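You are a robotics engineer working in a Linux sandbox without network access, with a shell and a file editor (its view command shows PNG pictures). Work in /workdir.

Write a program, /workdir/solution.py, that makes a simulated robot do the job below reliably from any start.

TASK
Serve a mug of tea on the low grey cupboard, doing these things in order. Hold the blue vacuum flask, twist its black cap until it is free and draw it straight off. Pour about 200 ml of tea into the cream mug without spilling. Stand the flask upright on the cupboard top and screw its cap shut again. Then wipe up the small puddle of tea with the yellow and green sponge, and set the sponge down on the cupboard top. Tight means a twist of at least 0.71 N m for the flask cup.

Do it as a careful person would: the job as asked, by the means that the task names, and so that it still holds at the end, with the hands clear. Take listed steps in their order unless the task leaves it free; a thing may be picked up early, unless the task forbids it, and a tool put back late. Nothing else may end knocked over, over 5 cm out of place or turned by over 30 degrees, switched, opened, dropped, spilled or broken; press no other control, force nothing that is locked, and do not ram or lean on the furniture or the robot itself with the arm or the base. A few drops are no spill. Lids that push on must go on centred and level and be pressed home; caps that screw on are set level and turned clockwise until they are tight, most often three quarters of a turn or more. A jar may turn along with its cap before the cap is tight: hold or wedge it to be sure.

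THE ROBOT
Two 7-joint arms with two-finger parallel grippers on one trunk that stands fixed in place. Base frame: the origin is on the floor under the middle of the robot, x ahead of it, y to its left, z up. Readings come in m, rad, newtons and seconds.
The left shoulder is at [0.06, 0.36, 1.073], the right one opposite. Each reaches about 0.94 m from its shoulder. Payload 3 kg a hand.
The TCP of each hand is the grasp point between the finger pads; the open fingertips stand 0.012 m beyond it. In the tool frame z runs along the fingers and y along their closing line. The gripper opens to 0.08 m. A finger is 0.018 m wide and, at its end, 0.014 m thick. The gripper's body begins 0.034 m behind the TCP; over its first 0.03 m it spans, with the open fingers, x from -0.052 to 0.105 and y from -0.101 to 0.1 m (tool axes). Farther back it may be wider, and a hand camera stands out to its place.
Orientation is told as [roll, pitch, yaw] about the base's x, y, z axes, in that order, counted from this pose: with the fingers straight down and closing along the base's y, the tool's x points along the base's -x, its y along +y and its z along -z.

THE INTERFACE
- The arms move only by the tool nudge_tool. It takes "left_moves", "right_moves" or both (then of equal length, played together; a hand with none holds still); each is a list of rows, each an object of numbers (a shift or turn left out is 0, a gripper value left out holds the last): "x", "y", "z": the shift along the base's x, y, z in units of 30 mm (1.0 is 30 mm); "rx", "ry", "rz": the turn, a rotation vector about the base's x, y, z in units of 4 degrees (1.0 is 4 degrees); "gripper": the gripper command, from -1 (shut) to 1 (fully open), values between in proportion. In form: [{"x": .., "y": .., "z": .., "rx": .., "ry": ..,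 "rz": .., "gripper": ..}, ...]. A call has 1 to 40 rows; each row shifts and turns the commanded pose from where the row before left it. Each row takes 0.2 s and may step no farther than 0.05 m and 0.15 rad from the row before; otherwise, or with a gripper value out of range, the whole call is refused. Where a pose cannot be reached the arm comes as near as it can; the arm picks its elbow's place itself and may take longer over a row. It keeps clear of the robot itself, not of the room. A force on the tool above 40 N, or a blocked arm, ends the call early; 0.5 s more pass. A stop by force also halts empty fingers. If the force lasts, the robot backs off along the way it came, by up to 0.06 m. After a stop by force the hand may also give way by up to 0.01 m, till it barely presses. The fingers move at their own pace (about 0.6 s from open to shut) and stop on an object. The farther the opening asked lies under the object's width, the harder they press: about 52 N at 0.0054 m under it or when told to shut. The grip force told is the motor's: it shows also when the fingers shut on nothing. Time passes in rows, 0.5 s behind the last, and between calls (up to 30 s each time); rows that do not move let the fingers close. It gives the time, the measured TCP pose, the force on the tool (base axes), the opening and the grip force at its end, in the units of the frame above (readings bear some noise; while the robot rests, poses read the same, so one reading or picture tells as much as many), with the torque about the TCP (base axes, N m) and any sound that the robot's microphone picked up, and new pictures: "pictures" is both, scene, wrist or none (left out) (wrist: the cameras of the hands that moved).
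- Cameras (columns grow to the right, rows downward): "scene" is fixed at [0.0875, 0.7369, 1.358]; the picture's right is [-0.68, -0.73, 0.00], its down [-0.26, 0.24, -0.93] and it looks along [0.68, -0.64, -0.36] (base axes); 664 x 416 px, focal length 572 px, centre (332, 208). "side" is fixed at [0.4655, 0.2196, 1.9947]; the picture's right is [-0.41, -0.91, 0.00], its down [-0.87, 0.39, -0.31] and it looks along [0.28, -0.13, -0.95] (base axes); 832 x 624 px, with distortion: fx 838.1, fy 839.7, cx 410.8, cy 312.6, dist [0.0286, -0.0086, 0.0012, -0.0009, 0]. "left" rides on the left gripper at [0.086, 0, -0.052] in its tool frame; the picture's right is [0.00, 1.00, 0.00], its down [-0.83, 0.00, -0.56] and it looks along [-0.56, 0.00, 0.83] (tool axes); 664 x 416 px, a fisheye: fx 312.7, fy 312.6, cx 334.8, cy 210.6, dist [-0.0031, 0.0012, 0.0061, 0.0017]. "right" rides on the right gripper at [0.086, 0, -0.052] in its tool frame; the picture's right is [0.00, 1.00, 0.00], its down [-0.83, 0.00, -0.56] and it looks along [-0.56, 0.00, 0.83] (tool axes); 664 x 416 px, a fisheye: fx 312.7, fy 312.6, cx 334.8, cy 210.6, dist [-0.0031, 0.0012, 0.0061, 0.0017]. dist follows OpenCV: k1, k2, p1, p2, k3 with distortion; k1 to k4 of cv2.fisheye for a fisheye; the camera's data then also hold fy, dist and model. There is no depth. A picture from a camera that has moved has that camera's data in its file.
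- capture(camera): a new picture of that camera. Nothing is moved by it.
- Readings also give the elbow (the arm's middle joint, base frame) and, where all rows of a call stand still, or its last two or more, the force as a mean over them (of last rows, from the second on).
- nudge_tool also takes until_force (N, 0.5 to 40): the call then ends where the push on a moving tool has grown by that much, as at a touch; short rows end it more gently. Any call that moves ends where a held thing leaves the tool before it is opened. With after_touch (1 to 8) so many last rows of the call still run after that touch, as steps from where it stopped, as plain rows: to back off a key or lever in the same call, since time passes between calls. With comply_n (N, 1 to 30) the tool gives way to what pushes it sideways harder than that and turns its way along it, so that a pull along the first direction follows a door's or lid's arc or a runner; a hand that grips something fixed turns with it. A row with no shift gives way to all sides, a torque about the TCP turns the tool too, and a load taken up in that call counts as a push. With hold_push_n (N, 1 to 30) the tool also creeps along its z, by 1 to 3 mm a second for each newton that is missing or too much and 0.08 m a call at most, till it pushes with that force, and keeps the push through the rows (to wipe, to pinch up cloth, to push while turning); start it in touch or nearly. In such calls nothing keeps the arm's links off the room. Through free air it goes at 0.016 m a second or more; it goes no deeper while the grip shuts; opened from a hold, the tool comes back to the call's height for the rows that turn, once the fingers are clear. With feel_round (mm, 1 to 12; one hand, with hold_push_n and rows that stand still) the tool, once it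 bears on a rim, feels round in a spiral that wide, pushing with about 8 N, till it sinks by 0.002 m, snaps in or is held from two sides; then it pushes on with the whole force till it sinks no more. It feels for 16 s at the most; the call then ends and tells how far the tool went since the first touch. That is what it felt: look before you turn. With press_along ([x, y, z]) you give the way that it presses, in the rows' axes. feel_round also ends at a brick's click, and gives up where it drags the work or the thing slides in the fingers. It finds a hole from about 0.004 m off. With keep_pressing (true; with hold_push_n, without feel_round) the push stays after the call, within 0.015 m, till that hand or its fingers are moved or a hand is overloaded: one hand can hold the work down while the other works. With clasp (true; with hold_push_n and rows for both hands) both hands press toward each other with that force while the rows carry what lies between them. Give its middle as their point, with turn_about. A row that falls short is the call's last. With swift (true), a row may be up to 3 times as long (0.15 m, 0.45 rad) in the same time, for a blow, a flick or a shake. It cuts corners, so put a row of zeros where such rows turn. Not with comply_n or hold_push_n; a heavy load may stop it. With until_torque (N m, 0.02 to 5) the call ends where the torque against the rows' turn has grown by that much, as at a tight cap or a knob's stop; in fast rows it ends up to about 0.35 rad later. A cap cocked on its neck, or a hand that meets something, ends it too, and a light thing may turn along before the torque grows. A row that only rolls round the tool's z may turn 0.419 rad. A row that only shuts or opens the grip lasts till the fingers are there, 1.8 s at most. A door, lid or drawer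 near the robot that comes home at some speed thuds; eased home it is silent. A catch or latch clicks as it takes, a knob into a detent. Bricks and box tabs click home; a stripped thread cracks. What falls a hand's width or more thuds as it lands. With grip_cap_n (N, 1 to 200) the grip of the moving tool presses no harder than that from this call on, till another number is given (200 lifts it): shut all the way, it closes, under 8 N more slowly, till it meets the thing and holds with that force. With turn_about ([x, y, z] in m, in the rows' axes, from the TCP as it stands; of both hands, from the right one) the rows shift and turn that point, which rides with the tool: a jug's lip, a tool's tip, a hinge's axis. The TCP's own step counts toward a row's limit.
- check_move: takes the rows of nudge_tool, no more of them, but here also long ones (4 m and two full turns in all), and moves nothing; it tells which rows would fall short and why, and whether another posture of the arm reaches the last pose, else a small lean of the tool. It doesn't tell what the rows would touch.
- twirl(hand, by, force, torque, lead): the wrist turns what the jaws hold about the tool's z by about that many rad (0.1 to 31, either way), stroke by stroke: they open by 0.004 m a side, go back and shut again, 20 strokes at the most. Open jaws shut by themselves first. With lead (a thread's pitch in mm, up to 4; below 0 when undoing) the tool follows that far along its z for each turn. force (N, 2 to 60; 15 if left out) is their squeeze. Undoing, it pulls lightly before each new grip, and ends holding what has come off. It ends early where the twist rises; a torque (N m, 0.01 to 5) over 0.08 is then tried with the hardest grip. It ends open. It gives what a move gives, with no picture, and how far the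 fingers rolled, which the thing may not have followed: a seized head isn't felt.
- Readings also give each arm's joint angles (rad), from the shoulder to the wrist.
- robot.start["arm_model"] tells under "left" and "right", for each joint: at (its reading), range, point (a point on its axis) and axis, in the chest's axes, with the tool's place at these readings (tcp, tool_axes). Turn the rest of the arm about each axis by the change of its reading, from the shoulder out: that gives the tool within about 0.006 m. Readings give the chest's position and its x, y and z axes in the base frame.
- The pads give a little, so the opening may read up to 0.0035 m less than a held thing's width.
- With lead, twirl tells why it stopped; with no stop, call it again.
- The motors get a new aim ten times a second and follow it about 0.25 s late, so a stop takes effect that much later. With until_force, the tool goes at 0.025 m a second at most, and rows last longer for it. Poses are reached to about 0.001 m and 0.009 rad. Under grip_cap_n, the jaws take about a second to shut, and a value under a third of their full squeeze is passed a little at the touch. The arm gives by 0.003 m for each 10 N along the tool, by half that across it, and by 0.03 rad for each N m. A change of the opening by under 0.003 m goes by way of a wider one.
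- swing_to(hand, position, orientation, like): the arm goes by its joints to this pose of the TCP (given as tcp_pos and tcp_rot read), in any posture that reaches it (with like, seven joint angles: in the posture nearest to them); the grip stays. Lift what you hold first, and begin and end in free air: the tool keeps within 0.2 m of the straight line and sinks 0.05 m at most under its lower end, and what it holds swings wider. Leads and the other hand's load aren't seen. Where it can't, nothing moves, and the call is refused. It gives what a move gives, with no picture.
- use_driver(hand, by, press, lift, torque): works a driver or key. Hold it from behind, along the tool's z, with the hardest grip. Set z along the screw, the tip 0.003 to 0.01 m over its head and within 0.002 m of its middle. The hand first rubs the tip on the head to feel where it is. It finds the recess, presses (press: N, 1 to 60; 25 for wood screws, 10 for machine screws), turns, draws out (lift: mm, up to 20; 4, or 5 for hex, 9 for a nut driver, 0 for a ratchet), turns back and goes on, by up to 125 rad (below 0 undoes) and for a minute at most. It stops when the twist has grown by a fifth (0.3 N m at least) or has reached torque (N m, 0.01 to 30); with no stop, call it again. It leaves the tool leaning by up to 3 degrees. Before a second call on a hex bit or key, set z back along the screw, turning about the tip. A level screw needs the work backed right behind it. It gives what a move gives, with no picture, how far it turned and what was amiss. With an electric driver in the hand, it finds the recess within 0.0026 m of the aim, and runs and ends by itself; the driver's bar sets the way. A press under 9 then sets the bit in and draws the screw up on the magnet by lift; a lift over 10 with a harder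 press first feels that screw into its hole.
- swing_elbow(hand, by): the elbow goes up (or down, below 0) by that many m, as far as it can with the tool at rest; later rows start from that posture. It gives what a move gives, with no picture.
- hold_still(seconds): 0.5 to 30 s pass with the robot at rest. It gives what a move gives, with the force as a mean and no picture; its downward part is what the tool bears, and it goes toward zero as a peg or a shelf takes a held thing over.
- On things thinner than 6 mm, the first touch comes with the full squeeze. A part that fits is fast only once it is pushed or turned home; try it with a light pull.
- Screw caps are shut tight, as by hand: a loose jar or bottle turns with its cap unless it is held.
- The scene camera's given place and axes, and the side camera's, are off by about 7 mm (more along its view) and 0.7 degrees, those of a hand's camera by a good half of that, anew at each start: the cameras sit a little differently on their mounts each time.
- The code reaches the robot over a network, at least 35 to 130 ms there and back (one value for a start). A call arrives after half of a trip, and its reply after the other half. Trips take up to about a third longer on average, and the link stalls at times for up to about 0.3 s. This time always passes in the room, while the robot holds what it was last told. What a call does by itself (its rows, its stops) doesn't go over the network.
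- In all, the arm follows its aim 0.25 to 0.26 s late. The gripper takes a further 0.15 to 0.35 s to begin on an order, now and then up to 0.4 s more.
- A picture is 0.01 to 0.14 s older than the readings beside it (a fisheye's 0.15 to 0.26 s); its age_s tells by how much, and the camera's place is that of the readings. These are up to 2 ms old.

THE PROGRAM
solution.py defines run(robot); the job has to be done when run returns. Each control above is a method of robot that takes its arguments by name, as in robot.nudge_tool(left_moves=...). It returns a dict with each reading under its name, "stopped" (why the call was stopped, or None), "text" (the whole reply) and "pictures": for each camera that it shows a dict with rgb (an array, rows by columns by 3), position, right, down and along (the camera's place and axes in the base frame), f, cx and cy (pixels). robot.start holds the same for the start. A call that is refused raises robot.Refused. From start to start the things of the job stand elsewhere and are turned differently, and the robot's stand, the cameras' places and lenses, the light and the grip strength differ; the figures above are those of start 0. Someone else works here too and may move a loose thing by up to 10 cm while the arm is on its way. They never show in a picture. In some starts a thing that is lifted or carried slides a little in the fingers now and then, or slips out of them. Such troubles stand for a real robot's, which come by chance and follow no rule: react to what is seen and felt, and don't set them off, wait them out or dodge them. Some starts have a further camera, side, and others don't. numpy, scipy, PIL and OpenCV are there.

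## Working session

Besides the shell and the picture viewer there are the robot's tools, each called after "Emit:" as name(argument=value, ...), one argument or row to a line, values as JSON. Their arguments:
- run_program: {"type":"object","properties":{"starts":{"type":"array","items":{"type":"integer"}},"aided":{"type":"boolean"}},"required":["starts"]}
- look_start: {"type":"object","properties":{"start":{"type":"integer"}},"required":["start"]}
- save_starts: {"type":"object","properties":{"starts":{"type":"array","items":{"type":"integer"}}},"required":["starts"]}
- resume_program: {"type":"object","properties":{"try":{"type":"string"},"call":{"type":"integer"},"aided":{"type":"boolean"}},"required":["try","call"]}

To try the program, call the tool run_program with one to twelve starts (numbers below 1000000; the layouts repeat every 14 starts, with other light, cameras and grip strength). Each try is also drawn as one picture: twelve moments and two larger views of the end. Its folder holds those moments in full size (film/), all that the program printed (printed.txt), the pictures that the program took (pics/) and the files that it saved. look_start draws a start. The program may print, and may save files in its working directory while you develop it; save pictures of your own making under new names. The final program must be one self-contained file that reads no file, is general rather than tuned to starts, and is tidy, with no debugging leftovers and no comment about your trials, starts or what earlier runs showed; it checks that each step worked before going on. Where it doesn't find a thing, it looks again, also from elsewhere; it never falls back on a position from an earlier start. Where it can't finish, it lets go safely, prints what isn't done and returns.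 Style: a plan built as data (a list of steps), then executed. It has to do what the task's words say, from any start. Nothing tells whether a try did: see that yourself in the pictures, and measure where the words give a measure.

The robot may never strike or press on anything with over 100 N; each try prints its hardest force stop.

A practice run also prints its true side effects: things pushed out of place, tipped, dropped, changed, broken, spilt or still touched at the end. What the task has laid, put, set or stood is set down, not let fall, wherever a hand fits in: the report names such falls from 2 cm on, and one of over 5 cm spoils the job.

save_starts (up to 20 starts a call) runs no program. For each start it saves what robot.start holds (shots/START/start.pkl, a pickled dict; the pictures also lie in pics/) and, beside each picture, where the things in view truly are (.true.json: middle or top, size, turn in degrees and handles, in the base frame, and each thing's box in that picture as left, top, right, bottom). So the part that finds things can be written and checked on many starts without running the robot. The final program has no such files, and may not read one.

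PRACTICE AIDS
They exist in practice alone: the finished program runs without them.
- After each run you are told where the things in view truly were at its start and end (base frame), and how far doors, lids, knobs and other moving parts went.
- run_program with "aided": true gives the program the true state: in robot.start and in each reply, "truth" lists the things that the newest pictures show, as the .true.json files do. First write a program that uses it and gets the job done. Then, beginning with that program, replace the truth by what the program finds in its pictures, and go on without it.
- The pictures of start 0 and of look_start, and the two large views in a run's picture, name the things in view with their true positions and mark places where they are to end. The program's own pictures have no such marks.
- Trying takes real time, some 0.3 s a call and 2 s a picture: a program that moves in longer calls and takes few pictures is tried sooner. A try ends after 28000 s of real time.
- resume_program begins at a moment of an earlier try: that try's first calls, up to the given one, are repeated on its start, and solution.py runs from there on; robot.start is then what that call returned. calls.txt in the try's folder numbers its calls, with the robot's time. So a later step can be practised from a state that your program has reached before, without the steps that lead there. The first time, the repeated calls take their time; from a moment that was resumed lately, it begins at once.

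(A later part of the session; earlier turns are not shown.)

Emit:
run_program(
  starts=[0,5,8,9,13,1,3,6],
  aided=true,
)

```text
start 0: the program ran to its end; ended at 136 s after 48 calls; force stops 0; side effects: flask is still touched; sponge was laid on the spill, not wiped over it; picture: runs/009_start0/film.png
truly, at the start (base frame, m): vacuum flask middle [0.82, -0.085, 0.926], turned 119.0 degrees; mug middle [0.688, -0.036, 0.847], turned 110.0 degrees; low cupboard top top [0.845, 0.05, 0.8], turned -90.0 degrees; sponge middle [0.827, 0.352, 0.816]; flask cup middle [0.82, -0.085, 1.032], turned 119.0 degrees
truly, at the end (base frame, m): vacuum flask middle [0.75, -0.177, 0.927], turned 126.0 degrees; mug middle [0.688, -0.036, 0.847], turned 110.0 degrees; low cupboard top top [0.845, 0.05, 0.8], turned -90.0 degrees; sponge middle [0.827, 0.352, 0.816]; flask cup middle [0.75, -0.177, 1.036], turned 147.0 degrees
64] w71.5 F[-0.36  0.15 -4.93] Tz0.04 vacuum @[37  0  3] t0
24 34s nudge l [ 0.748 -0.178  0.964] w71.5 F[-0.5  0.2 -5.4] Tz0.05 vacuum @[37  0  3] t0
25 36s hold_ l [ 0.748 -0.178  0.964] w71.5 F[-0.17 -0.18 -4.94] Tz0.03 vacuum @[37  0  3] t0
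26 36s nudge l [ 0.748 -0.177  0.964] w71.5 F[-2.  -1.3 -1.9] Tz0.0 vacuum @[37  0  3] t0
27 38s hold_ l [ 0.748 -0.177  0.964] w71.5 F[-0.89 -1.35 -0.63] Tz-0.05 vacuum @[37  0  3] t0
28 40s nudge l [ 0.748 -0.177  0.964] w80.0 F[-0.3  -0.59 -0.9 ] Tz-0.02
29 41s hold_
30 42s nudge l [ 0.74  -0.178  0.963] w80.0 F[0.9 0.7 0.2] Tz0.0
32 42s nudge l [ 0.737 -0.182  0.964] w80.0 F[0.2 0.5 0.5] Tz-0.04
34 44s nudge l [ 0.747 -0.178  0.966] w80.0 F[ 0.4 -0.4  0.6] Tz0.01
36 45s nudge l [ 0.747 -0.178  0.966] w71.6 F[-0.18 -0.02  0.09] Tz-0.06 vacuum @[40  0  4] t0
37 46s hold_ l [ 0.747 -0.178  0.966] w71.6 F[ 0.22 -0.04  0.24] Tz0.0 vacuum @[40  0  4] t0
== open_cap
38 49s swing r [ 0.644 -0.285  1.232] w80.3 F[-0.3 -0.7 -0.3] Tz0.0
39 50s swing r [ 0.749 -0.178  1.121] w80.3 F[ 0.4  0.1 -0.7] Tz0.0
40 52s nudge r [ 0.749 -0.177  1.084] w80.3 F[-1.  -0.6  0.5] Tz-0.01
42 54s nudge r [ 0.752 -0.177  1.043] w80.3 F[ 0.1 -0.6  0.9] Tz-0.04
43 56s nudge r [ 0.751 -0.177  1.044] w71.5 F[-0.39  0.49 -0.08] Tz0.03 flask c@[ 2  0 11] t0
44 57s hold_ r [ 0.751 -0.177  1.044] w71.5 F[-1.29  0.72 -0.14] Tz-0.01 flask c@[ 2  0 11] t0 l [ 0.747 -0.178  0.966] w71.6 F[ 0.08 -0.84  0.07] Tz-0.01 vacuum @[39  0  3] t0
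45 62s nudge r [ 0.752 -0.177  1.044] w71.5 F[-1.4  3.5  3.3] Tz-0.03 flask c@[ 1  0 12] t0
46 110s twirl r [ 0.749 -0.175  1.048] w79.9 F[ 0.13 -0.26 -0.31] Tz-0.02 fingers rolled: -6.231 strokes: 6 stopped: it turns too hard, or the strokes slip, at about 2.86 N m
47 123s twirl r [ 0.75  -0.174  1.049] w79.9 F[ 0.39 -0.29  0.03] Tz0.01 fingers rolled: -0.105 strokes: 2 stopped: it turns too hard, or the strokes slip, at about 2.31 N m
48 136s twirl r [ 0.75  -0.174  1.05 ] w79.9 F[ 0.3  -0.21  0.11] Tz0.0 fingers rolled: -0.105 strokes: 2 stopped: it turns too hard, or the strokes slip, at about 2.11 N m
Traceback (most recent call last):
  File "solution.py", line 1053, in run
    try: _run(spy)
         ~~~~^^^^^
  File "solution.py", line 999, in run
    getattr(job, step)()
    ~~~~~~~~~~~~~~~~~~^^
  File "solution.py", line 882, in open_cap
    raise Failed(f"the cap did not come free: {stopped}")
<run_path>.Failed: the cap did not come free: it turns too hard, or the strokes slip, at about 2.11 N m
END real 205s

start 5: the program ran to its end; ended at 147 s after 49 calls; force stops 0; side effects: flask is still touched; sponge was laid on the spill, not wiped over it; picture: runs/009_start5/film.png
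truly, at the start (base frame, m): vacuum flask middle [0.821, -0.056, 0.926], turned -50.0 degrees; mug middle [0.702, -0.196, 0.847], turned 153.0 degrees; low cupboard top top [0.795, 0.0, 0.8], turned -90.0 degrees; sponge middle [0.919, 0.152, 0.816]; flask cup middle [0.821, -0.056, 1.032], turned -50.0 degrees
truly, at the end (base frame, m): vacuum flask middle [0.676, 0.327, 0.927], turned -45.0 degrees; mug middle [0.702, -0.196, 0.847], turned 153.0 degrees; low cupboard top top [0.795, 0.0, 0.8], turned -90.0 degrees; sponge middle [0.919, 0.152, 0.816]; flask cup middle [0.677, 0.327, 1.036], turned 56.0 degrees
@[38  0  4] t0
24 36s nudge r [0.675 0.323 0.965] w72.1 F[ 0.4 -0.3 -4.5] Tz-0.02 vacuum @[38  0  3] t0
25 38s hold_ r [0.675 0.323 0.965] w72.1 F[-0.09 -0.52 -4.8 ] Tz0.0 vacuum @[38  0  3] t0
26 39s nudge r [0.675 0.324 0.965] w72.1 F[ 0.5 -1.2 -4. ] Tz-0.02 vacuum @[38  0  3] t0
27 40s hold_ r [0.675 0.324 0.965] w72.1 F[-0.05 -0.98 -1.45] Tz-0.06 vacuum @[38  0  3] t0
28 41s nudge r [0.675 0.323 0.965] w72.1 F[-0.5  1.3 -0.5] Tz0.05 vacuum @[38  1  3] t0
29 43s hold_ r [0.675 0.323 0.965] w72.1 F[-0.33  1.34 -0.55] Tz0.04 vacuum @[38  0  4] t0
30 44s nudge r [0.675 0.323 0.965] w80.2 F[-0.28  0.26 -1.  ] Tz0.02
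31 45s hold_
32 46s nudge r [0.672 0.316 0.962] w80.2 F[0.2 0.  0. ] Tz0.04
34 47s nudge r [0.671 0.311 0.965] w80.2 F[-0.2  0.5  0.5] Tz0.0
36 48s nudge r [0.675 0.324 0.965] w80.2 F[-0.1 -0.1  0.9] Tz-0.03
38 50s nudge r [0.675 0.324 0.965] w72.1 F[-0.59 -0.33  0.07] Tz0.0 vacuum @[38  0  3] t0
39 51s hold_ r [0.675 0.324 0.965] w72.1 F[-0.25  0.13 -0.09] Tz0.02 vacuum @[38  0  3] t0
== open_cap
40 53s swing l [0.676 0.327 1.121] w80.0 F[-0.5 -0.5  0.4] Tz-0.03
41 54s nudge l [0.675 0.328 1.083] w80.0 F[ 0.1 -1.3  0.4] Tz0.02
43 56s nudge l [0.677 0.325 1.044] w80.0 F[-0.2 -0.2 -0.6] Tz0.01
44 58s nudge l [0.677 0.326 1.044] w72.3 F[0.56 1.54 0.01] Tz-0.04 flask c@[ 1  0 12] t0
45 59s hold_ r [0.676 0.323 0.965] w72.0 F[-1.46 -2.31  0.15] Tz-0.02 vacuum @[38  0  3] t0 l [0.677 0.326 1.044] w72.3 F[1.04 2.75 0.05] Tz-0.04 flask c@[ 1  0 12] t0
46 64s nudge l [0.677 0.326 1.045] w72.3 F[-0.9  2.3  2. ] Tz-0.02 flask c@[ 0  0 13] t0
47 121s twirl l [0.676 0.325 1.049] w80.2 F[0.45 0.78 0.09] Tz-0.02 fingers rolled: -7.645 strokes: 6 stopped: it turns too hard, or the strokes slip, at about 2.94 N m
48 134s twirl l [0.676 0.326 1.049] w80.2 F[ 0.09  0.51 -0.24] Tz0.01 fingers rolled: -0.087 strokes: 2 stopped: it turns too hard, or the strokes slip, at about 2.51 N m
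49 146s twirl l [0.677 0.326 1.05 ] w80.2 F[0.14 0.08 0.04] Tz-0.02 fingers rolled: -0.122 strokes: 2 stopped: it turns too hard, or the strokes slip, at about 1.59 N m
Traceback (most recent call last):
  File "solution.py", line 1053, in run
    try: _run(spy)
         ~~~~^^^^^
  File "solution.py", line 999, in run
    getattr(job, step)()
    ~~~~~~~~~~~~~~~~~~^^
  File "solution.py", line 882, in open_cap
    raise Failed(f"the cap did not come free: {stopped}")
<run_path>.Failed: the cap did not come free: it turns too hard, or the strokes slip, at about 1.59 N m
END real 208s

start 8: the program ran to its end; ended at 28 s after 21 calls; force stops 0; side effects: flask is still touched; flask/cap is still touched; sponge was laid on the spill, not wiped over it; picture: runs/009_start8/film.png
truly, at the start (base frame, m): vacuum flask middle [0.83, -0.071, 0.926], turned -105.0 degrees; mug middle [0.638, -0.139, 0.847], turned 87.0 degrees; low cupboard top top [0.795, 0.1, 0.8], turned -90.0 degrees; sponge middle [0.925, 0.165, 0.816]; flask cup middle [0.83, -0.071, 1.032], turned -105.0 degrees
truly, at the end (base frame, m): vacuum flask middle [0.753, -0.22, 0.929], turned -124.0 degrees; mug middle [0.638, -0.139, 0.847], turned 87.0 degrees; low cupboard top top [0.795, 0.1, 0.8], turned -90.0 degrees; sponge middle [0.925, 0.165, 0.816]; flask cup middle [0.745, -0.228, 1.034], turned -124.0 degrees
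== survey
1 2s nudge r [ 0.599 -0.197  1.334] w80.1 F[-1.5 -0.1  0.1] Tz0.01
3 3s nudge l [0.601 0.199 1.331] w79.8 F[0.1 0.8 0.2] Tz-0.02
== take_flask
5 8s swing r [ 0.563 -0.278  1.323] w80.1 F[0.9 0.2 0.9] Tz0.0
6 10s swing r [ 0.5   -0.36   1.282] w80.1 F[ 0.5  0.2 -0.4] Tz0.0
7 12s swing l [0.65  0.014 1.298] w79.8 F[ 0.   0.8 -0.7] Tz0.0
8 15s swing l [0.756 0.057 1.205] w79.8 F[ 0.9  0.9 -0.4] Tz-0.03
9 16s swing l [ 0.796 -0.013  0.965] w79.8 F[-0.9  0.   0.5] Tz-0.01
11 17s nudge l [ 0.799 -0.016  0.965] w79.8 F[ 0.6  0.4 -0.6] Tz-0.02
13 19s nudge l [ 0.812 -0.041  0.963] w79.8 F[0.2 0.7 0.6] Tz-0.02
15 20s nudge l [ 0.823 -0.058  0.966] w79.8 F[0.  0.6 0.5] Tz0.02
17 21s nudge l [ 0.829 -0.069  0.966] w79.8 F[-1.5  1.9  1.2] Tz0.03
19 23s nudge l [ 0.83  -0.07   0.966] w72.6 F[-0.62  1.18  0.27] Tz0.02 vacuum @[39 -1  2] t0
20 24s hold_ l [ 0.83  -0.07   0.966] w72.6 F[-0.36  1.24 -0.03] Tz-0.02 vacuum @[39 -1  2] t0
21 28s nudge l [ 0.748 -0.222  0.99 ] w72.8 F[ 2.2  3.1 15.4] Tz0.02 vacuum @[61  4 -1] t6
Traceback (most recent call last):
  File "solution.py", line 1053, in run
    try: _run(spy)
         ~~~~^^^^^
  File "solution.py", line 999, in run
    getattr(job, step)()
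    ~~~~~~~~~~~~~~~~~~^^
  File "solution.py", line 823, in take_flask
    self.stand_flask()
    ~~~~~~~~~~~~~~~~^^
  File "solution.py", line 847, in stand_flask
    body.move(hand, np.vstack([path.pos[:-3], path.pos[-1] + 0.012 * UP]), path.axes[:-2])
    ~~~~~~~~~^^^^^^^^^^^^^^^^^^^^^^^^^^^^^^^^^^^^^^^^^^^^^^^^^^^^^^^^^^^^^^^^^^^^^^^^^^^^^
  File "solution.py", line 733, in move
    raise Failed(f"the {hand} hand fell short")
<run_path>.Failed: the left hand fell short
END real 41s

start 9: the program ran to its end; ended at 410 s after 169 calls; force stops 0; side effects: none; picture: runs/009_start9/film.png
truly, at the start (base frame, m): vacuum flask middle [0.915, 0.038, 0.926], turned -87.0 degrees; mug middle [0.681, -0.111, 0.847], turned 126.0 degrees; low cupboard top top [0.795, 0.1, 0.8], turned -90.0 degrees; sponge middle [0.861, 0.215, 0.816]
truly, at the end (base frame, m): vacuum flask middle [0.696, -0.008, 0.926], turned -155.0 degrees; mug middle [0.681, -0.111, 0.847], turned 126.0 degrees; low cupboard top top [0.795, 0.1, 0.8], turned -90.0 degrees; sponge middle [0.86, 0.215, 0.816]
truly, parts that move: left low cupboard door turns from 0 (shut) to 108 (open) degrees: 0 at the start, 0 to 0 on the way, 0 at the end
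0 13] t0
133 345s nudge r [ 0.698 -0.002  1.045] w80.1 F[-0.61 -0.36 -0.11] Tz0.02
134 346s hold_ l [ 0.699 -0.     0.965] w71.3 F[ 1.   -0.13  0.14] Tz0.04 vacuum @[39  1  8] t0
135 347s nudge r [ 0.697 -0.003  1.096] w80.1 F[-0.1 -0.1 -0.6] Tz-0.02
== release_flask
136 349s swing r [ 0.639 -0.196  1.22 ] w80.1 F[ 0.9  0.7 -0.9] Tz-0.01
137 351s swing r [ 0.499 -0.361  1.282] w80.1 F[ 0.2  0.4 -0.5] Tz-0.04
138 352s nudge l [0.699 0.    0.965] w79.9 F[-0.25  0.12  0.12] Tz0.0
139 353s hold_
140 355s nudge l [0.715 0.063 0.965] w79.9 F[-0.6  0.3  0. ] Tz0.0
142 357s swing l [0.659 0.131 1.078] w79.9 F[-0.4 -0.4 -0.8] Tz-0.02
143 359s swing l [0.591 0.237 1.18 ] w79.9 F[-0.3 -0.7  0.2] Tz-0.01
144 361s swing l [0.499 0.359 1.282] w79.9 F[ 0.2 -1.2 -0.6] Tz-0.03
== take_sponge
145 362s swing l [0.637 0.288 1.161] w79.9 F[ 0.7 -0.2  0.8] Tz-0.02
146 365s swing l [0.717 0.194 1.   ] w79.9 F[ 0.  -0.6  0.1] Tz0.0
148 368s swing l [0.851 0.22  0.906] w79.9 F[-0.5  0.4 -0.5] Tz-0.01
150 372s nudge l [0.863 0.213 0.821] w79.9 F[0.  0.6 0.4] Tz0.02
151 376s nudge l [0.862 0.214 0.821] w40.8 F[-0.06  0.11  0.38] Tz0.01 sponge@[2 0 4] tNone
152 377s hold_ l [0.862 0.214 0.821] w39.1 F[ 0.04 -0.03  1.1 ] Tz0.01 sponge@[2 0 3] tNone
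== wipe
153 381s nudge l [0.679 0.165 0.839] w39.0 F[-0.1  0.3  1. ] Tz-0.01 sponge@[3 0 5] tNone
155 383s nudge l [0.681 0.165 0.821] w39.0 F[-0.2 -0.6 -0.5] Tz0.0 sponge@[2 0 3] tNone stopped in row 6 (left hand): the force on the tool changed by as much as was asked; the c
156 391s nudge l [0.753 0.209 0.816] w39.2 F[1.4 1.8 5.3] Tz0.02 sponge@[1 1 0] tNone
157 393s nudge l [0.704 0.149 0.816] w39.2 F[0.1 1.7 4.7] Tz0.0 sponge@[2 1 0] tNone
158 394s nudge l [0.703 0.147 0.831] w38.9 F[ 0.7 -1.1 -0.5] Tz0.01 sponge@[3 0 4] tNone
== lay_sponge_down
159 397s nudge l [0.862 0.212 0.84 ] w38.9 F[-0.2 -0.7  0.3] Tz-0.03 sponge@[3 0 6] tNone
160 400s nudge l [0.863 0.214 0.82 ] w38.9 F[ 0.9 -0.2  1.2] Tz-0.05 sponge@[3 0 3] tNone stopped in row 8 (left hand): the force on the tool changed by as much as was asked; the c
161 401s nudge l [0.862 0.214 0.82 ] w80.2 F[0.13 0.1  0.17] Tz-0.02
162 402s hold_
163 404s nudge l [0.851 0.22  0.907] w80.2 F[0.7 0.6 0.6] Tz0.0
165 406s swing l [0.717 0.192 1.   ] w80.2 F[-0.7 -0.3 -1.3] Tz0.01
167 407s swing r [ 0.499 -0.36   1.282] w80.1 F[0.  0.3 0.1] Tz-0.03
168 409s swing l [0.638 0.288 1.161] w80.2 F[-1.1  0.2  0.4] Tz0.0
169 410s swing l [0.5   0.359 1.281] w80.2 F[ 0.2 -0.8 -0.7] Tz0.0
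END real 911s

start 13: the program ran to its end; ended at 416 s after 171 calls; force stops 0; side effects: none; picture: runs/009_start13/film.png
truly, at the start (base frame, m): vacuum flask middle [0.82, -0.175, 0.926], turned -33.0 degrees; mug middle [0.816, -0.29, 0.847], turned -172.0 degrees; low cupboard top top [0.795, 0.05, 0.8], turned -90.0 degrees; sponge middle [0.82, 0.057, 0.816]; flask cup middle [0.82, -0.175, 1.032], turned -33.0 degrees
truly, at the end (base frame, m): vacuum flask middle [0.649, -0.053, 0.926], turned -24.0 degrees; mug middle [0.816, -0.29, 0.847], turned -172.0 degrees; low cupboard top top [0.795, 0.05, 0.8], turned -90.0 degrees; sponge middle [0.82, 0.056, 0.816]; flask cup middle [0.649, -0.053, 1.032], turned -15.0 degrees
truly, parts that move: left low cupboard door turns from 0 (shut) to 108 (open) degrees: 0 at the start, 0 to 0 on the way, 0 at the end
8s hold_ r [ 0.646 -0.053  0.965] w71.3 F[-0.19  1.2  -0.11] Tz-0.02 vacuum @[38  0  4] t0
136 349s nudge l [ 0.649 -0.054  1.093] w80.3 F[ 0.3 -0.6 -0.1] Tz-0.01
== release_flask
137 351s swing l [0.624 0.168 1.211] w80.3 F[-0.6 -0.1 -0.7] Tz-0.03
138 353s swing l [0.499 0.36  1.281] w80.3 F[ 0.2  0.7 -0.3] Tz-0.02
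139 354s nudge r [ 0.647 -0.053  0.965] w80.1 F[ 0.04  0.27 -0.43] Tz0.0
140 356s hold_
141 358s nudge r [ 0.582 -0.053  0.965] w80.1 F[0.9 0.4 0. ] Tz0.0
143 360s swing r [ 0.461 -0.123  0.966] w80.1 F[-0.4 -0.2  0.3] Tz-0.02
144 362s swing r [ 0.536 -0.249  0.994] w80.1 F[ 0.7  0.1 -0.7] Tz0.0
145 364s swing r [ 0.535 -0.346  1.086] w80.1 F[-0.4  0.2 -0.8] Tz0.04
146 367s swing r [ 0.5   -0.36   1.282] w80.1 F[ 1.1 -0.8 -0.1] Tz0.01
== take_sponge
147 369s swing l [0.642 0.269 1.163] w80.3 F[ 0.4  0.1 -0.4] Tz-0.02
148 370s swing l [0.717 0.143 1.   ] w80.3 F[-0.3 -0.9  0.5] Tz-0.01
150 373s swing l [0.809 0.06  0.906] w80.3 F[-0.8  0.1  0.3] Tz0.0
152 378s nudge l [0.82  0.056 0.821] w80.3 F[-0.8  0.5  0.6] Tz0.01
153 382s nudge l [0.82  0.056 0.82 ] w40.0 F[ 0.16 -0.01  0.57] Tz0.01 sponge@[1 0 4] tNone
154 384s hold_ l [0.82  0.056 0.821] w40.0 F[-0.22 -0.14  0.84] Tz-0.01 sponge@[1 0 4] tNone
== wipe
155 387s nudge l [0.72  0.096 0.838] w35.1 F[0.3 0.2 0.3] Tz-0.04 sponge@[1 0 5] tNone
157 389s nudge l [0.72  0.095 0.821] w35.1 F[-0.2  0.   2. ] Tz-0.02 sponge@[1 0 4] tNone stopped in row 6 (left hand): the force on the tool changed by as much as was asked; the c
158 398s nudge l [0.74  0.134 0.817] w35.5 F[0.1 2.8 4.5] Tz0.0 sponge@[0 1 1] tNone
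159 399s nudge l [0.749 0.107 0.817] w35.5 F[-1.2  2.3  5.1] Tz0.0 sponge@[0 1 1] tNone
160 400s nudge l [0.75  0.106 0.832] w35.3 F[-0.2 -0.1 -0.5] Tz0.03 sponge@[1 0 5] tNone
== lay_sponge_down
161 403s nudge l [0.819 0.056 0.839] w35.3 F[-0.2  0.7  0.3] Tz0.02 sponge@[1 0 5] tNone
162 405s nudge l [0.82  0.055 0.821] w35.3 F[-0.3 -0.8  1.2] Tz-0.01 sponge@[1 0 4] tNone stopped in row 7 (left hand): the force on the tool changed by as much as was asked; the c
163 407s nudge l [0.82  0.055 0.821] w80.2 F[0.1  0.19 0.08] Tz0.0
164 408s hold_
165 410s nudge l [0.809 0.06  0.905] w80.2 F[ 0.   0.2 -1. ] Tz0.02
167 412s swing l [0.717 0.143 1.   ] w80.2 F[-0.4 -0.4 -0.1] Tz-0.04
169 412s swing r [ 0.5   -0.36   1.282] w80.1 F[ 0.5  0.7 -0.6] Tz-0.01
170 415s swing l [0.642 0.267 1.162] w80.2 F[ 0.2  0.5 -0.3] Tz0.06
171 416s swing l [0.5   0.36  1.281] w80.2 F[-0.4 -0.3 -0.2] Tz-0.01
END real 1051s

start 1: the program ran to its end; ended at 109 s after 57 calls; force stops 0; side effects: flask is still touched; flask/cap is still touched; sponge was laid on the spill, not wiped over it; picture: runs/009_start1/film.png
truly, at the start (base frame, m): vacuum flask middle [0.726, -0.107, 0.926], turned -136.0 degrees; mug middle [0.802, -0.349, 0.847], turned 151.0 degrees; low cupboard top top [0.795, 0.0, 0.8], turned -90.0 degrees; sponge middle [0.833, 0.214, 0.816]; flask cup middle [0.726, -0.107, 1.032], turned -136.0 degrees
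truly, at the end (base frame, m): vacuum flask middle [0.65, -0.1, 0.926], turned -116.0 degrees; mug middle [0.802, -0.349, 0.847], turned 151.0 degrees; low cupboard top top [0.795, 0.0, 0.8], turned -90.0 degrees; sponge middle [0.833, 0.214, 0.816]; flask cup middle [0.614, -0.169, 1.201], turned -128.0 degrees
5 F[-0.5   1.25 -0.89] Tz-0.04 vacuum @[38  0  3] t0
30 41s nudge r [ 0.649 -0.102  0.965] w79.9 F[ 0.27 -0.05 -1.17] Tz-0.02
31 42s hold_
32 43s nudge r [ 0.648 -0.11   0.963] w79.9 F[-0.1  0.   1.1] Tz-0.01
34 44s nudge r [ 0.65  -0.115  0.965] w79.9 F[-0.2 -0.4  0.1] Tz0.0
36 45s nudge r [ 0.65  -0.102  0.967] w79.9 F[0.  0.6 0.2] Tz-0.05
38 46s nudge r [ 0.65  -0.102  0.967] w72.5 F[-0.78 -0.09 -0.02] Tz0.02 vacuum @[40  0  3] t0
39 48s hold_ r [ 0.65  -0.102  0.967] w72.5 F[-1.05 -0.27  0.  ] Tz0.0 vacuum @[40  0  3] t0
== open_cap
40 50s swing l [0.642 0.163 1.246] w80.0 F[0.6 0.  0.3] Tz-0.05
41 52s swing l [ 0.65  -0.099  1.122] w80.0 F[-0.6 -1.   0.3] Tz-0.02
42 53s nudge l [ 0.65  -0.1    1.086] w80.0 F[-1.  -0.3  0.3] Tz0.0
44 56s nudge l [ 0.65  -0.098  1.044] w80.0 F[ 0.1 -0.7 -0.8] Tz0.0
45 57s nudge l [ 0.65  -0.098  1.044] w72.7 F[-0.02  0.08  0.01] Tz-0.02 flask c@[-1  0 12] t0
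46 58s hold_ r [ 0.65  -0.102  0.967] w72.2 F[-1.05 -0.19  0.07] Tz-0.07 vacuum @[40  0  3] t0 l [ 0.65  -0.098  1.044] w72.7 F[0.21 0.37 0.21] Tz0.06 flask c@[-1  0 12] t0
47 63s nudge l [ 0.649 -0.099  1.044] w72.7 F[-0.8 -2.4  0. ] Tz0.0 flask c@[-1  0 12] t0
48 94s twirl l [ 0.65  -0.1    1.052] w72.8 F[ 0.3  0.3 -1.3] Tz-0.02 flask c@[ 0  0 12] t0 fingers rolled: -7.505 strokes: 3 stopped: it has come off its thread and is still held
49 95s nudge l [ 0.65  -0.1    1.053] w72.6 F[-0.08 -0.18 -0.56] Tz0.01 flask c@[ 0  0 12] t0
50 96s hold_ r [ 0.65  -0.102  0.967] w71.4 F[-0.03 -0.33 -0.09] Tz0.04 vacuum @[41  0  2] t0 l [ 0.65  -0.1    1.053] w72.6 F[ 0.11 -0.01 -0.23] Tz0.01 flask c@[ 0  0 12] t0
52 100s nudge l [ 0.649 -0.1    1.124] w72.6 F[-0.3 -0.4 -0.3] Tz0.03 flask c@[ 0  0 12] t0
== pour
54 REFUSED swing_to it found no way there; nothing moved
55 108s nudge l [ 0.609 -0.164  1.311] w72.6 F[ 0.1 -0.7 -1. ] Tz-0.01 flask c@[ 0  0 11] t35
56 109s swing l [ 0.609 -0.165  1.211] w72.6 F[-0.6  0.5 -0.2] Tz-0.02 flask c@[ 0  0 11] t35
Traceback (most recent call last):
  File "solution.py", line 1053, in run
    try: _run(spy)
         ~~~~^^^^^
  File "solution.py", line 999, in run
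    getattr(job, step)()
    ~~~~~~~~~~~~~~~~~~^^
  File "solution.py", line 896, in pour
    self.see_mug([self.view(self.capper, self.scene.mug + MUG_H * UP, swept)])
                  ~~~~~~~~~^^^^^^^^^^^^^^^^^^^^^^^^^^^^^^^^^^^^^^^^^^^^^^^^^
  File "solution.py", line 797, in view
    raise Failed("no place to look from")
<run_path>.Failed: no place to look from
END real 177s

start 3: the program ran to its end; ended at 396 s after 167 calls; force stops 0; side effects: none; picture: runs/009_start3/film.png
truly, at the start (base frame, m): vacuum flask middle [0.722, -0.004, 0.926], turned 50.0 degrees; mug middle [0.957, -0.1, 0.847], turned -76.0 degrees; low cupboard top top [0.795, 0.1, 0.8], turned -90.0 degrees; sponge middle [0.876, 0.096, 0.816]; flask cup middle [0.722, -0.004, 1.032], turned 50.0 degrees
truly, at the end (base frame, m): vacuum flask middle [0.651, -0.05, 0.926], turned 48.0 degrees; mug middle [0.957, -0.1, 0.847], turned -76.0 degrees; low cupboard top top [0.795, 0.1, 0.8], turned -90.0 degrees; sponge middle [0.878, 0.095, 0.816]; flask cup middle [0.651, -0.05, 1.032], turned -148.0 degrees
truly, parts that move: left low cupboard door turns from 0 (shut) to 108 (open) degrees: 0 at the start, 0 to 0 on the way, 0 at the end
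.02 vacuum @[40  0  4] t0
131 330s nudge l [ 0.65  -0.049  1.093] w79.8 F[-0.1 -0.4  0.1] Tz0.0
== release_flask
132 333s swing l [0.623 0.17  1.208] w79.8 F[-0.3 -0.1 -0.5] Tz-0.01
133 335s swing l [0.499 0.36  1.282] w79.8 F[-0.2 -0.2 -0.2] Tz0.01
134 336s nudge r [ 0.651 -0.053  0.966] w79.8 F[-0.01 -0.35  0.06] Tz-0.01
135 337s hold_
136 340s nudge r [ 0.651 -0.117  0.966] w79.8 F[-0.5 -0.5 -0.6] Tz0.02
138 341s swing r [ 0.651 -0.198  1.066] w79.8 F[0.1 0.3 0.2] Tz0.0
139 344s swing r [ 0.56  -0.236  1.153] w79.8 F[-0.4 -0.1 -0.9] Tz0.04
140 346s swing r [ 0.5   -0.36   1.281] w79.8 F[ 0.6  0.  -0.8] Tz0.0
== take_sponge
141 348s swing l [0.638 0.29  1.161] w79.8 F[0.9 0.6 1.4] Tz-0.01
142 350s swing l [0.717 0.194 1.   ] w79.8 F[ 0.2 -0.3 -0.6] Tz-0.03
144 352s swing l [0.804 0.155 0.956] w79.8 F[-0.8  0.   0.8] Tz0.0
145 353s swing l [0.855 0.089 0.904] w79.8 F[ 0.7 -0.6  0.1] Tz-0.02
147 358s nudge l [0.877 0.094 0.82 ] w79.8 F[ 0.7 -0.7  0.1] Tz-0.02
148 362s nudge l [0.877 0.094 0.821] w41.0 F[ 0.   -0.03  0.26] Tz0.01 sponge@[2 0 3] tNone
149 363s hold_ l [0.877 0.094 0.82 ] w41.0 F[0.15 0.08 0.81] Tz0.0 sponge@[1 0 3] tNone
== wipe
150 367s nudge l [0.721 0.237 0.839] w36.7 F[0.9 1.1 0.4] Tz-0.01 sponge@[2 0 4] tNone
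152 369s nudge l [0.722 0.236 0.82 ] w36.7 F[0.1 0.2 0.6] Tz0.0 sponge@[1 0 3] tNone stopped in row 6 (left hand): the force on the tool changed by as much as was asked; the c
153 377s nudge l [0.702 0.197 0.816] w36.7 F[ 0.2 -2.1  3.8] Tz0.02 sponge@[ 0 -1  0] tNone
154 378s nudge l [0.692 0.223 0.816] w36.7 F[ 1.2 -2.6  4.6] Tz-0.01 sponge@[ 0 -1  0] tNone
155 379s nudge l [0.692 0.226 0.832] w36.7 F[ 0.1 -0.9  0.4] Tz0.03 sponge@[ 1 -1  3] tNone
== lay_sponge_down
156 383s nudge l [0.877 0.094 0.838] w36.7 F[0.4 0.8 0.5] Tz0.05 sponge@[1 0 4] tNone
157 384s nudge l [0.878 0.095 0.82 ] w36.7 F[ 0.5 -0.2  0.1] Tz0.01 sponge@[0 0 3] tNone stopped in row 7 (left hand): the force on the tool changed by as much as was asked; the c
158 386s nudge l [0.878 0.095 0.82 ] w79.8 F[-0.04  0.22  0.24] Tz0.0
159 387s hold_
160 389s nudge l [0.855 0.088 0.903] w79.8 F[ 0.2  0.1 -0.4] Tz-0.01
162 390s swing l [0.804 0.151 0.954] w79.8 F[ 1.1  0.5 -0.2] Tz0.01
163 392s swing l [0.717 0.191 1.   ] w79.8 F[-0.4  0.4 -0.8] Tz-0.02
165 393s swing r [ 0.499 -0.36   1.281] w79.8 F[-0.3  0.1  0.7] Tz-0.03
166 394s swing l [0.638 0.29  1.163] w79.8 F[ 0.6 -0.1  0.2] Tz0.04
167 396s swing l [0.499 0.36  1.282] w79.8 F[ 0.3 -0.5  0.1] Tz0.03
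END real 891s

start 6: the program ran to its end; ended at 360 s after 144 calls; force stops 0; side effects: none; picture: runs/009_start6/film.png
truly, at the start (base frame, m): vacuum flask middle [0.632, -0.128, 0.926], turned -24.0 degrees; mug middle [0.786, -0.085, 0.847], turned -147.0 degrees; low cupboard top top [0.795, 0.1, 0.8], turned -90.0 degrees; sponge middle [0.77, 0.338, 0.816]; flask cup middle [0.632, -0.128, 1.032], turned -24.0 degrees
truly, at the end (base frame, m): vacuum flask middle [0.627, -0.125, 0.926], turned -27.0 degrees; mug middle [0.786, -0.085, 0.847], turned -147.0 degrees; low cupboard top top [0.795, 0.1, 0.8], turned -90.0 degrees; sponge middle [0.77, 0.338, 0.816]; flask cup middle [0.627, -0.125, 1.032], turned -26.0 degrees
truly, parts that move: left low cupboard door turns from 0 (shut) to 108 (open) degrees: 0 at the start, 0 to 0 on the way, 0 at the end
72.2 F[1.5 0.1 3.6] Tz0.88 flask c@[ 0  0 10] t0
109 298s nudge r [ 0.626 -0.126  1.042] w72.2 F[ 1.5 -0.4 -0.1] Tz1.22 flask c@[ 0  0 10] t0
110 299s nudge r [ 0.627 -0.126  1.042] w79.8 F[ 0.02 -0.35  0.43] Tz0.0
111 300s hold_ l [ 0.627 -0.123  0.965] w72.8 F[1.19 0.69 0.14] Tz0.02 vacuum @[37  0  2] t0
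112 301s nudge r [ 0.627 -0.126  1.093] w79.8 F[0.4 0.8 0.1] Tz0.0
== release_flask
113 303s swing r [ 0.499 -0.361  1.283] w79.8 F[-0.3 -0.2  0.3] Tz-0.01
114 304s nudge l [ 0.627 -0.123  0.964] w80.0 F[-0.01 -0.21  0.05] Tz0.0
115 305s hold_
116 308s nudge l [ 0.627 -0.058  0.964] w80.0 F[ 1.  -0.5 -0.6] Tz-0.02
118 310s swing l [0.582 0.097 1.132] w80.0 F[-0.1 -0.4 -0.7] Tz0.0
119 313s swing l [0.5   0.36  1.282] w80.0 F[-1.   0.   0.4] Tz0.02
== take_sponge
120 314s swing l [0.638 0.29  1.161] w80.0 F[0.1 0.9 0.8] Tz0.0
121 316s swing l [0.717 0.193 1.   ] w80.0 F[-0.1  0.5  0.4] Tz-0.01
123 318s swing l [0.77  0.338 0.906] w80.0 F[-0.5 -1.4  0.6] Tz-0.02
125 323s nudge l [0.77  0.338 0.821] w80.0 F[-0.6  0.1  0.7] Tz0.01
126 326s nudge l [0.77  0.338 0.822] w40.7 F[-0.04  0.04  0.13] Tz-0.03 sponge@[0 0 5] tNone
127 327s hold_ l [0.77  0.338 0.822] w37.9 F[ 0.18 -0.03  0.18] Tz0.0 sponge@[0 0 5] tNone
== wipe
128 331s nudge l [0.678 0.169 0.837] w37.9 F[ 0.1  0.5 -0.2] Tz-0.03 sponge@[0 0 6] tNone
130 333s nudge l [0.678 0.167 0.821] w37.9 F[-0.6  0.1  1. ] Tz-0.01 sponge@[0 0 4] tNone stopped in row 6 (left hand): the force on the tool changed by as much as was asked; the c
131 342s nudge l [0.754 0.207 0.818] w37.9 F[1.7 1.2 5. ] Tz0.01 sponge@[0 1 1] tNone
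132 343s nudge l [0.697 0.151 0.817] w37.9 F[0.7 1.4 6.5] Tz0.03 sponge@[0 1 1] tNone
133 344s nudge l [0.694 0.149 0.832] w37.9 F[-0.1  0.1 -0.5] Tz0.0 sponge@[0 0 4] tNone
== lay_sponge_down
134 347s nudge l [0.773 0.337 0.839] w37.9 F[ 1.  -0.9  0.1] Tz0.0 sponge@[-1  0  5] tNone
135 349s nudge l [0.769 0.338 0.82 ] w37.9 F[-0.3  0.3 -0.1] Tz0.01 sponge@[0 0 4] tNone stopped in row 7 (left hand): the force on the tool changed by as much as was asked; the c
136 351s nudge l [0.77  0.338 0.82 ] w79.9 F[-0.23  0.13 -0.04] Tz0.0
137 352s hold_
138 354s nudge l [0.769 0.339 0.907] w79.9 F[ 1.1 -0.9 -1.1] Tz0.01
140 356s swing l [0.718 0.195 0.999] w79.9 F[-0.1  0.1  0. ] Tz-0.03
142 357s swing r [ 0.5   -0.36   1.282] w79.8 F[-0.4  0.6  0.7] Tz0.03
143 359s swing l [0.638 0.287 1.159] w79.9 F[-0.6  0.  -1.3] Tz0.04
144 360s swing l [0.499 0.36  1.281] w79.9 F[-0.1  0.5  0.4] Tz0.04
END real 813s
```

```bash
cd /workdir; for s in 0 5 8; do echo "#### $s"; sed -n 1,60p runs/009_start$s/printed.txt | cut -c1-220 | head -32; done; grep -h poured runs/009*/printed.txt; grep -h MOVED runs/009*/printed.txt | cut -c1-220
```

```text
#### 0
== survey
1 1s nudge r [ 0.6  -0.2   1.33] w80.3 F[-0.4 -0.3  0. ] Tz0.01
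3 4s nudge l [0.601 0.202 1.331] w79.8 F[ 0.2 -0.5 -0.4] Tz0.02
== take_flask
5 10s swing r [ 0.563 -0.28   1.321] w80.3 F[-0.2  0.4 -0.3] Tz-0.05
6 11s swing r [ 0.5   -0.36   1.281] w80.3 F[-0.6  0.4 -0.4] Tz-0.02
7 14s swing l [0.791 0.159 1.094] w79.8 F[1.6 0.8 0. ] Tz0.0
8 16s swing l [ 0.754 -0.102  1.205] w79.8 F[0.3 0.  0.5] Tz-0.04
9 18s swing l [ 0.754 -0.103  0.965] w79.8 F[-0.4 -0.1 -0.4] Tz0.03
11 19s nudge l [ 0.759 -0.101  0.965] w79.8 F[ 0.2 -0.4  0.8] Tz0.01
13 20s nudge l [ 0.789 -0.093  0.965] w79.8 F[ 0.  -0.2 -0.7] Tz0.04
15 22s nudge l [ 0.806 -0.088  0.965] w79.8 F[-0.1 -0.1  0.4] Tz-0.01
17 23s nudge l [ 0.817 -0.086  0.964] w79.8 F[-1.  -1.3  0.1] Tz0.03
19 24s nudge l [ 0.817 -0.086  0.964] w71.5 F[-0.07  0.05  0.01] Tz-0.03 vacuum @[38  0  3] t0
20 26s hold_ l [ 0.817 -0.086  0.964] w71.5 F[ 0.26 -0.29 -0.41] Tz-0.02 vacuum @[38  0  3] t0
21 30s nudge l [ 0.748 -0.178  0.977] w71.5 F[ 0.4  0.4 -8. ] Tz0.01 vacuum @[37  0  4] t0
22 32s nudge l [ 0.748 -0.178  0.964] w71.5 F[-0.6 -0.1 -4.1] Tz0.04 vacuum @[37  0  3] t0 stopped in row 7 (left hand): the force on the tool changed by as much as was asked; the c
23 33s hold_ l [ 0.748 -0.178  0.964] w71.5 F[-0.36  0.15 -4.93] Tz0.04 vacuum @[37  0  3] t0
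24 34s nudge l [ 0.748 -0.178  0.964] w71.5 F[-0.5  0.2 -5.4] Tz0.05 vacuum @[37  0  3] t0
25 36s hold_ l [ 0.748 -0.178  0.964] w71.5 F[-0.17 -0.18 -4.94] Tz0.03 vacuum @[37  0  3] t0
26 36s nudge l [ 0.748 -0.177  0.964] w71.5 F[-2.  -1.3 -1.9] Tz0.0 vacuum @[37  0  3] t0
27 38s hold_ l [ 0.748 -0.177  0.964] w71.5 F[-0.89 -1.35 -0.63] Tz-0.05 vacuum @[37  0  3] t0
28 40s nudge l [ 0.748 -0.177  0.964] w80.0 F[-0.3  -0.59 -0.9 ] Tz-0.02
29 41s hold_
30 42s nudge l [ 0.74  -0.178  0.963] w80.0 F[0.9 0.7 0.2] Tz0.0
32 42s nudge l [ 0.737 -0.182  0.964] w80.0 F[0.2 0.5 0.5] Tz-0.04
34 44s nudge l [ 0.747 -0.178  0.966] w80.0 F[ 0.4 -0.4  0.6] Tz0.01
36 45s nudge l [ 0.747 -0.178  0.966] w71.6 F[-0.18 -0.02  0.09] Tz-0.06 vacuum @[40  0  4] t0
37 46s hold_ l [ 0.747 -0.178  0.966] w71.6 F[ 0.22 -0.04  0.24] Tz0.0 vacuum @[40  0  4] t0
== open_cap
38 49s swing r [ 0.644 -0.285  1.232] w80.3 F[-0.3 -0.7 -0.3] Tz0.0
39 50s swing r [ 0.749 -0.178  1.121] w80.3 F[ 0.4  0.1 -0.7] Tz0.0
#### 5
== survey
1 2s nudge r [ 0.602 -0.2    1.329] w80.2 F[ 0.4  0.9 -0.1] Tz0.03
3 3s nudge l [0.599 0.197 1.33 ] w80.0 F[-0.2 -0.1  0.5] Tz-0.02
== take_flask
5 10s swing l [0.562 0.281 1.321] w80.0 F[0.6 0.5 0.1] Tz-0.01
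6 11s swing l [0.499 0.36  1.282] w80.0 F[0.3 0.4 0.5] Tz-0.02
7 14s swing r [ 0.661 -0.12   1.253] w80.2 F[ 0.1 -0.6  0.1] Tz0.03
8 16s swing r [ 0.782 -0.199  1.205] w80.2 F[ 0.4 -0.2  0.5] Tz-0.01
9 17s swing r [ 0.804 -0.122  0.965] w80.2 F[ 0.6 -0.7  0.4] Tz0.04
11 18s nudge r [ 0.804 -0.117  0.964] w80.2 F[-0.5 -0.6  0. ] Tz0.0
13 20s nudge r [ 0.814 -0.088  0.965] w80.2 F[-0.4  0.9 -1.2] Tz-0.01
15 21s nudge r [ 0.816 -0.07   0.966] w80.2 F[-0.3 -0.2 -0.3] Tz0.0
17 22s nudge r [ 0.82  -0.059  0.965] w80.2 F[-0.7  0.   0.6] Tz0.0
19 24s nudge r [ 0.82  -0.059  0.965] w72.1 F[0.12 0.17 0.11] Tz0.04 vacuum @[39  0  3] t0
20 25s hold_ r [ 0.82  -0.059  0.965] w72.1 F[ 0.09 -0.05  0.06] Tz-0.01 vacuum @[39  0  3] t0
21 32s nudge r [0.674 0.323 0.975] w72.1 F[ 0.  -0.4 -6.9] Tz0.0 vacuum @[38  0  3] t0
22 34s nudge r [0.676 0.322 0.965] w72.1 F[-0.6  0.1 -5. ] Tz-0.01 vacuum @[38  0  4] t0 stopped in row 7 (right hand): the force on the tool changed by as much as was asked; the 
23 35s hold_ r [0.676 0.322 0.965] w72.1 F[-0.29  0.64 -4.81] Tz0.01 vacuum @[38  0  4] t0
24 36s nudge r [0.675 0.323 0.965] w72.1 F[ 0.4 -0.3 -4.5] Tz-0.02 vacuum @[38  0  3] t0
25 38s hold_ r [0.675 0.323 0.965] w72.1 F[-0.09 -0.52 -4.8 ] Tz0.0 vacuum @[38  0  3] t0
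26 39s nudge r [0.675 0.324 0.965] w72.1 F[ 0.5 -1.2 -4. ] Tz-0.02 vacuum @[38  0  3] t0
27 40s hold_ r [0.675 0.324 0.965] w72.1 F[-0.05 -0.98 -1.45] Tz-0.06 vacuum @[38  0  3] t0
28 41s nudge r [0.675 0.323 0.965] w72.1 F[-0.5  1.3 -0.5] Tz0.05 vacuum @[38  1  3] t0
29 43s hold_ r [0.675 0.323 0.965] w72.1 F[-0.33  1.34 -0.55] Tz0.04 vacuum @[38  0  4] t0
30 44s nudge r [0.675 0.323 0.965] w80.2 F[-0.28  0.26 -1.  ] Tz0.02
31 45s hold_
32 46s nudge r [0.672 0.316 0.962] w80.2 F[0.2 0.  0. ] Tz0.04
34 47s nudge r [0.671 0.311 0.965] w80.2 F[-0.2  0.5  0.5] Tz0.0
36 48s nudge r [0.675 0.324 0.965] w80.2 F[-0.1 -0.1  0.9] Tz-0.03
38 50s nudge r [0.675 0.324 0.965] w72.1 F[-0.59 -0.33  0.07] Tz0.0 vacuum @[38  0  3] t0
39 51s hold_ r [0.675 0.324 0.965] w72.1 F[-0.25  0.13 -0.09] Tz0.02 vacuum @[38  0  3] t0
== open_cap
#### 8
== survey
1 2s nudge r [ 0.599 -0.197  1.334] w80.1 F[-1.5 -0.1  0.1] Tz0.01
3 3s nudge l [0.601 0.199 1.331] w79.8 F[0.1 0.8 0.2] Tz-0.02
== take_flask
5 8s swing r [ 0.563 -0.278  1.323] w80.1 F[0.9 0.2 0.9] Tz0.0
6 10s swing r [ 0.5   -0.36   1.282] w80.1 F[ 0.5  0.2 -0.4] Tz0.0
7 12s swing l [0.65  0.014 1.298] w79.8 F[ 0.   0.8 -0.7] Tz0.0
8 15s swing l [0.756 0.057 1.205] w79.8 F[ 0.9  0.9 -0.4] Tz-0.03
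9 16s swing l [ 0.796 -0.013  0.965] w79.8 F[-0.9  0.   0.5] Tz-0.01
11 17s nudge l [ 0.799 -0.016  0.965] w79.8 F[ 0.6  0.4 -0.6] Tz-0.02
13 19s nudge l [ 0.812 -0.041  0.963] w79.8 F[0.2 0.7 0.6] Tz-0.02
15 20s nudge l [ 0.823 -0.058  0.966] w79.8 F[0.  0.6 0.5] Tz0.02
17 21s nudge l [ 0.829 -0.069  0.966] w79.8 F[-1.5  1.9  1.2] Tz0.03
19 23s nudge l [ 0.83  -0.07   0.966] w72.6 F[-0.62  1.18  0.27] Tz0.02 vacuum @[39 -1  2] t0
20 24s hold_ l [ 0.83  -0.07   0.966] w72.6 F[-0.36  1.24 -0.03] Tz-0.02 vacuum @[39 -1  2] t0
21 28s nudge l [ 0.748 -0.222  0.99 ] w72.8 F[ 2.2  3.1 15.4] Tz0.02 vacuum @[61  4 -1] t6
Traceback (most recent call last):
  File "solution.py", line 1053, in run
    try: _run(spy)
         ~~~~^^^^^
  File "solution.py", line 999, in run
    getattr(job, step)()
    ~~~~~~~~~~~~~~~~~~^^
  File "solution.py", line 823, in take_flask
    self.stand_flask()
    ~~~~~~~~~~~~~~~~^^
  File "solution.py", line 847, in stand_flask
    body.move(hand, np.vstack([path.pos[:-3], path.pos[-1] + 0.012 * UP]), path.axes[:-2])
    ~~~~~~~~~^^^^^^^^^^^^^^^^^^^^^^^^^^^^^^^^^^^^^^^^^^^^^^^^^^^^^^^^^^^^^^^^^^^^^^^^^^^^^
  File "solution.py", line 733, in move
    raise Failed(f"the {hand} hand fell short")
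<run_path>.Failed: the left hand fell short
poured 225 ml
poured 203 ml
poured 205 ml
poured 204 ml
112 296s nudge r [ 0.648 -0.051  0.966] w80.0 F[-0.15 -0.77 -2.04] Tz-0.05 MOVED vacuum flask [ 0.651 -0.05   0.927]->[ 0.651 -0.054  0.927]
88 240s nudge l [ 0.632 -0.125  0.965] w79.9 F[-0.19  0.18 -1.63] Tz-0.02 MOVED vacuum flask [ 0.632 -0.128  0.927]->[ 0.629 -0.128  0.927]
31 44s nudge l [0.702 0.003 0.964] w79.9 F[-0.03  0.18 -1.83] Tz0.01 MOVED vacuum flask [0.702 0.001 0.927]->[0.699 0.002 0.926]
```

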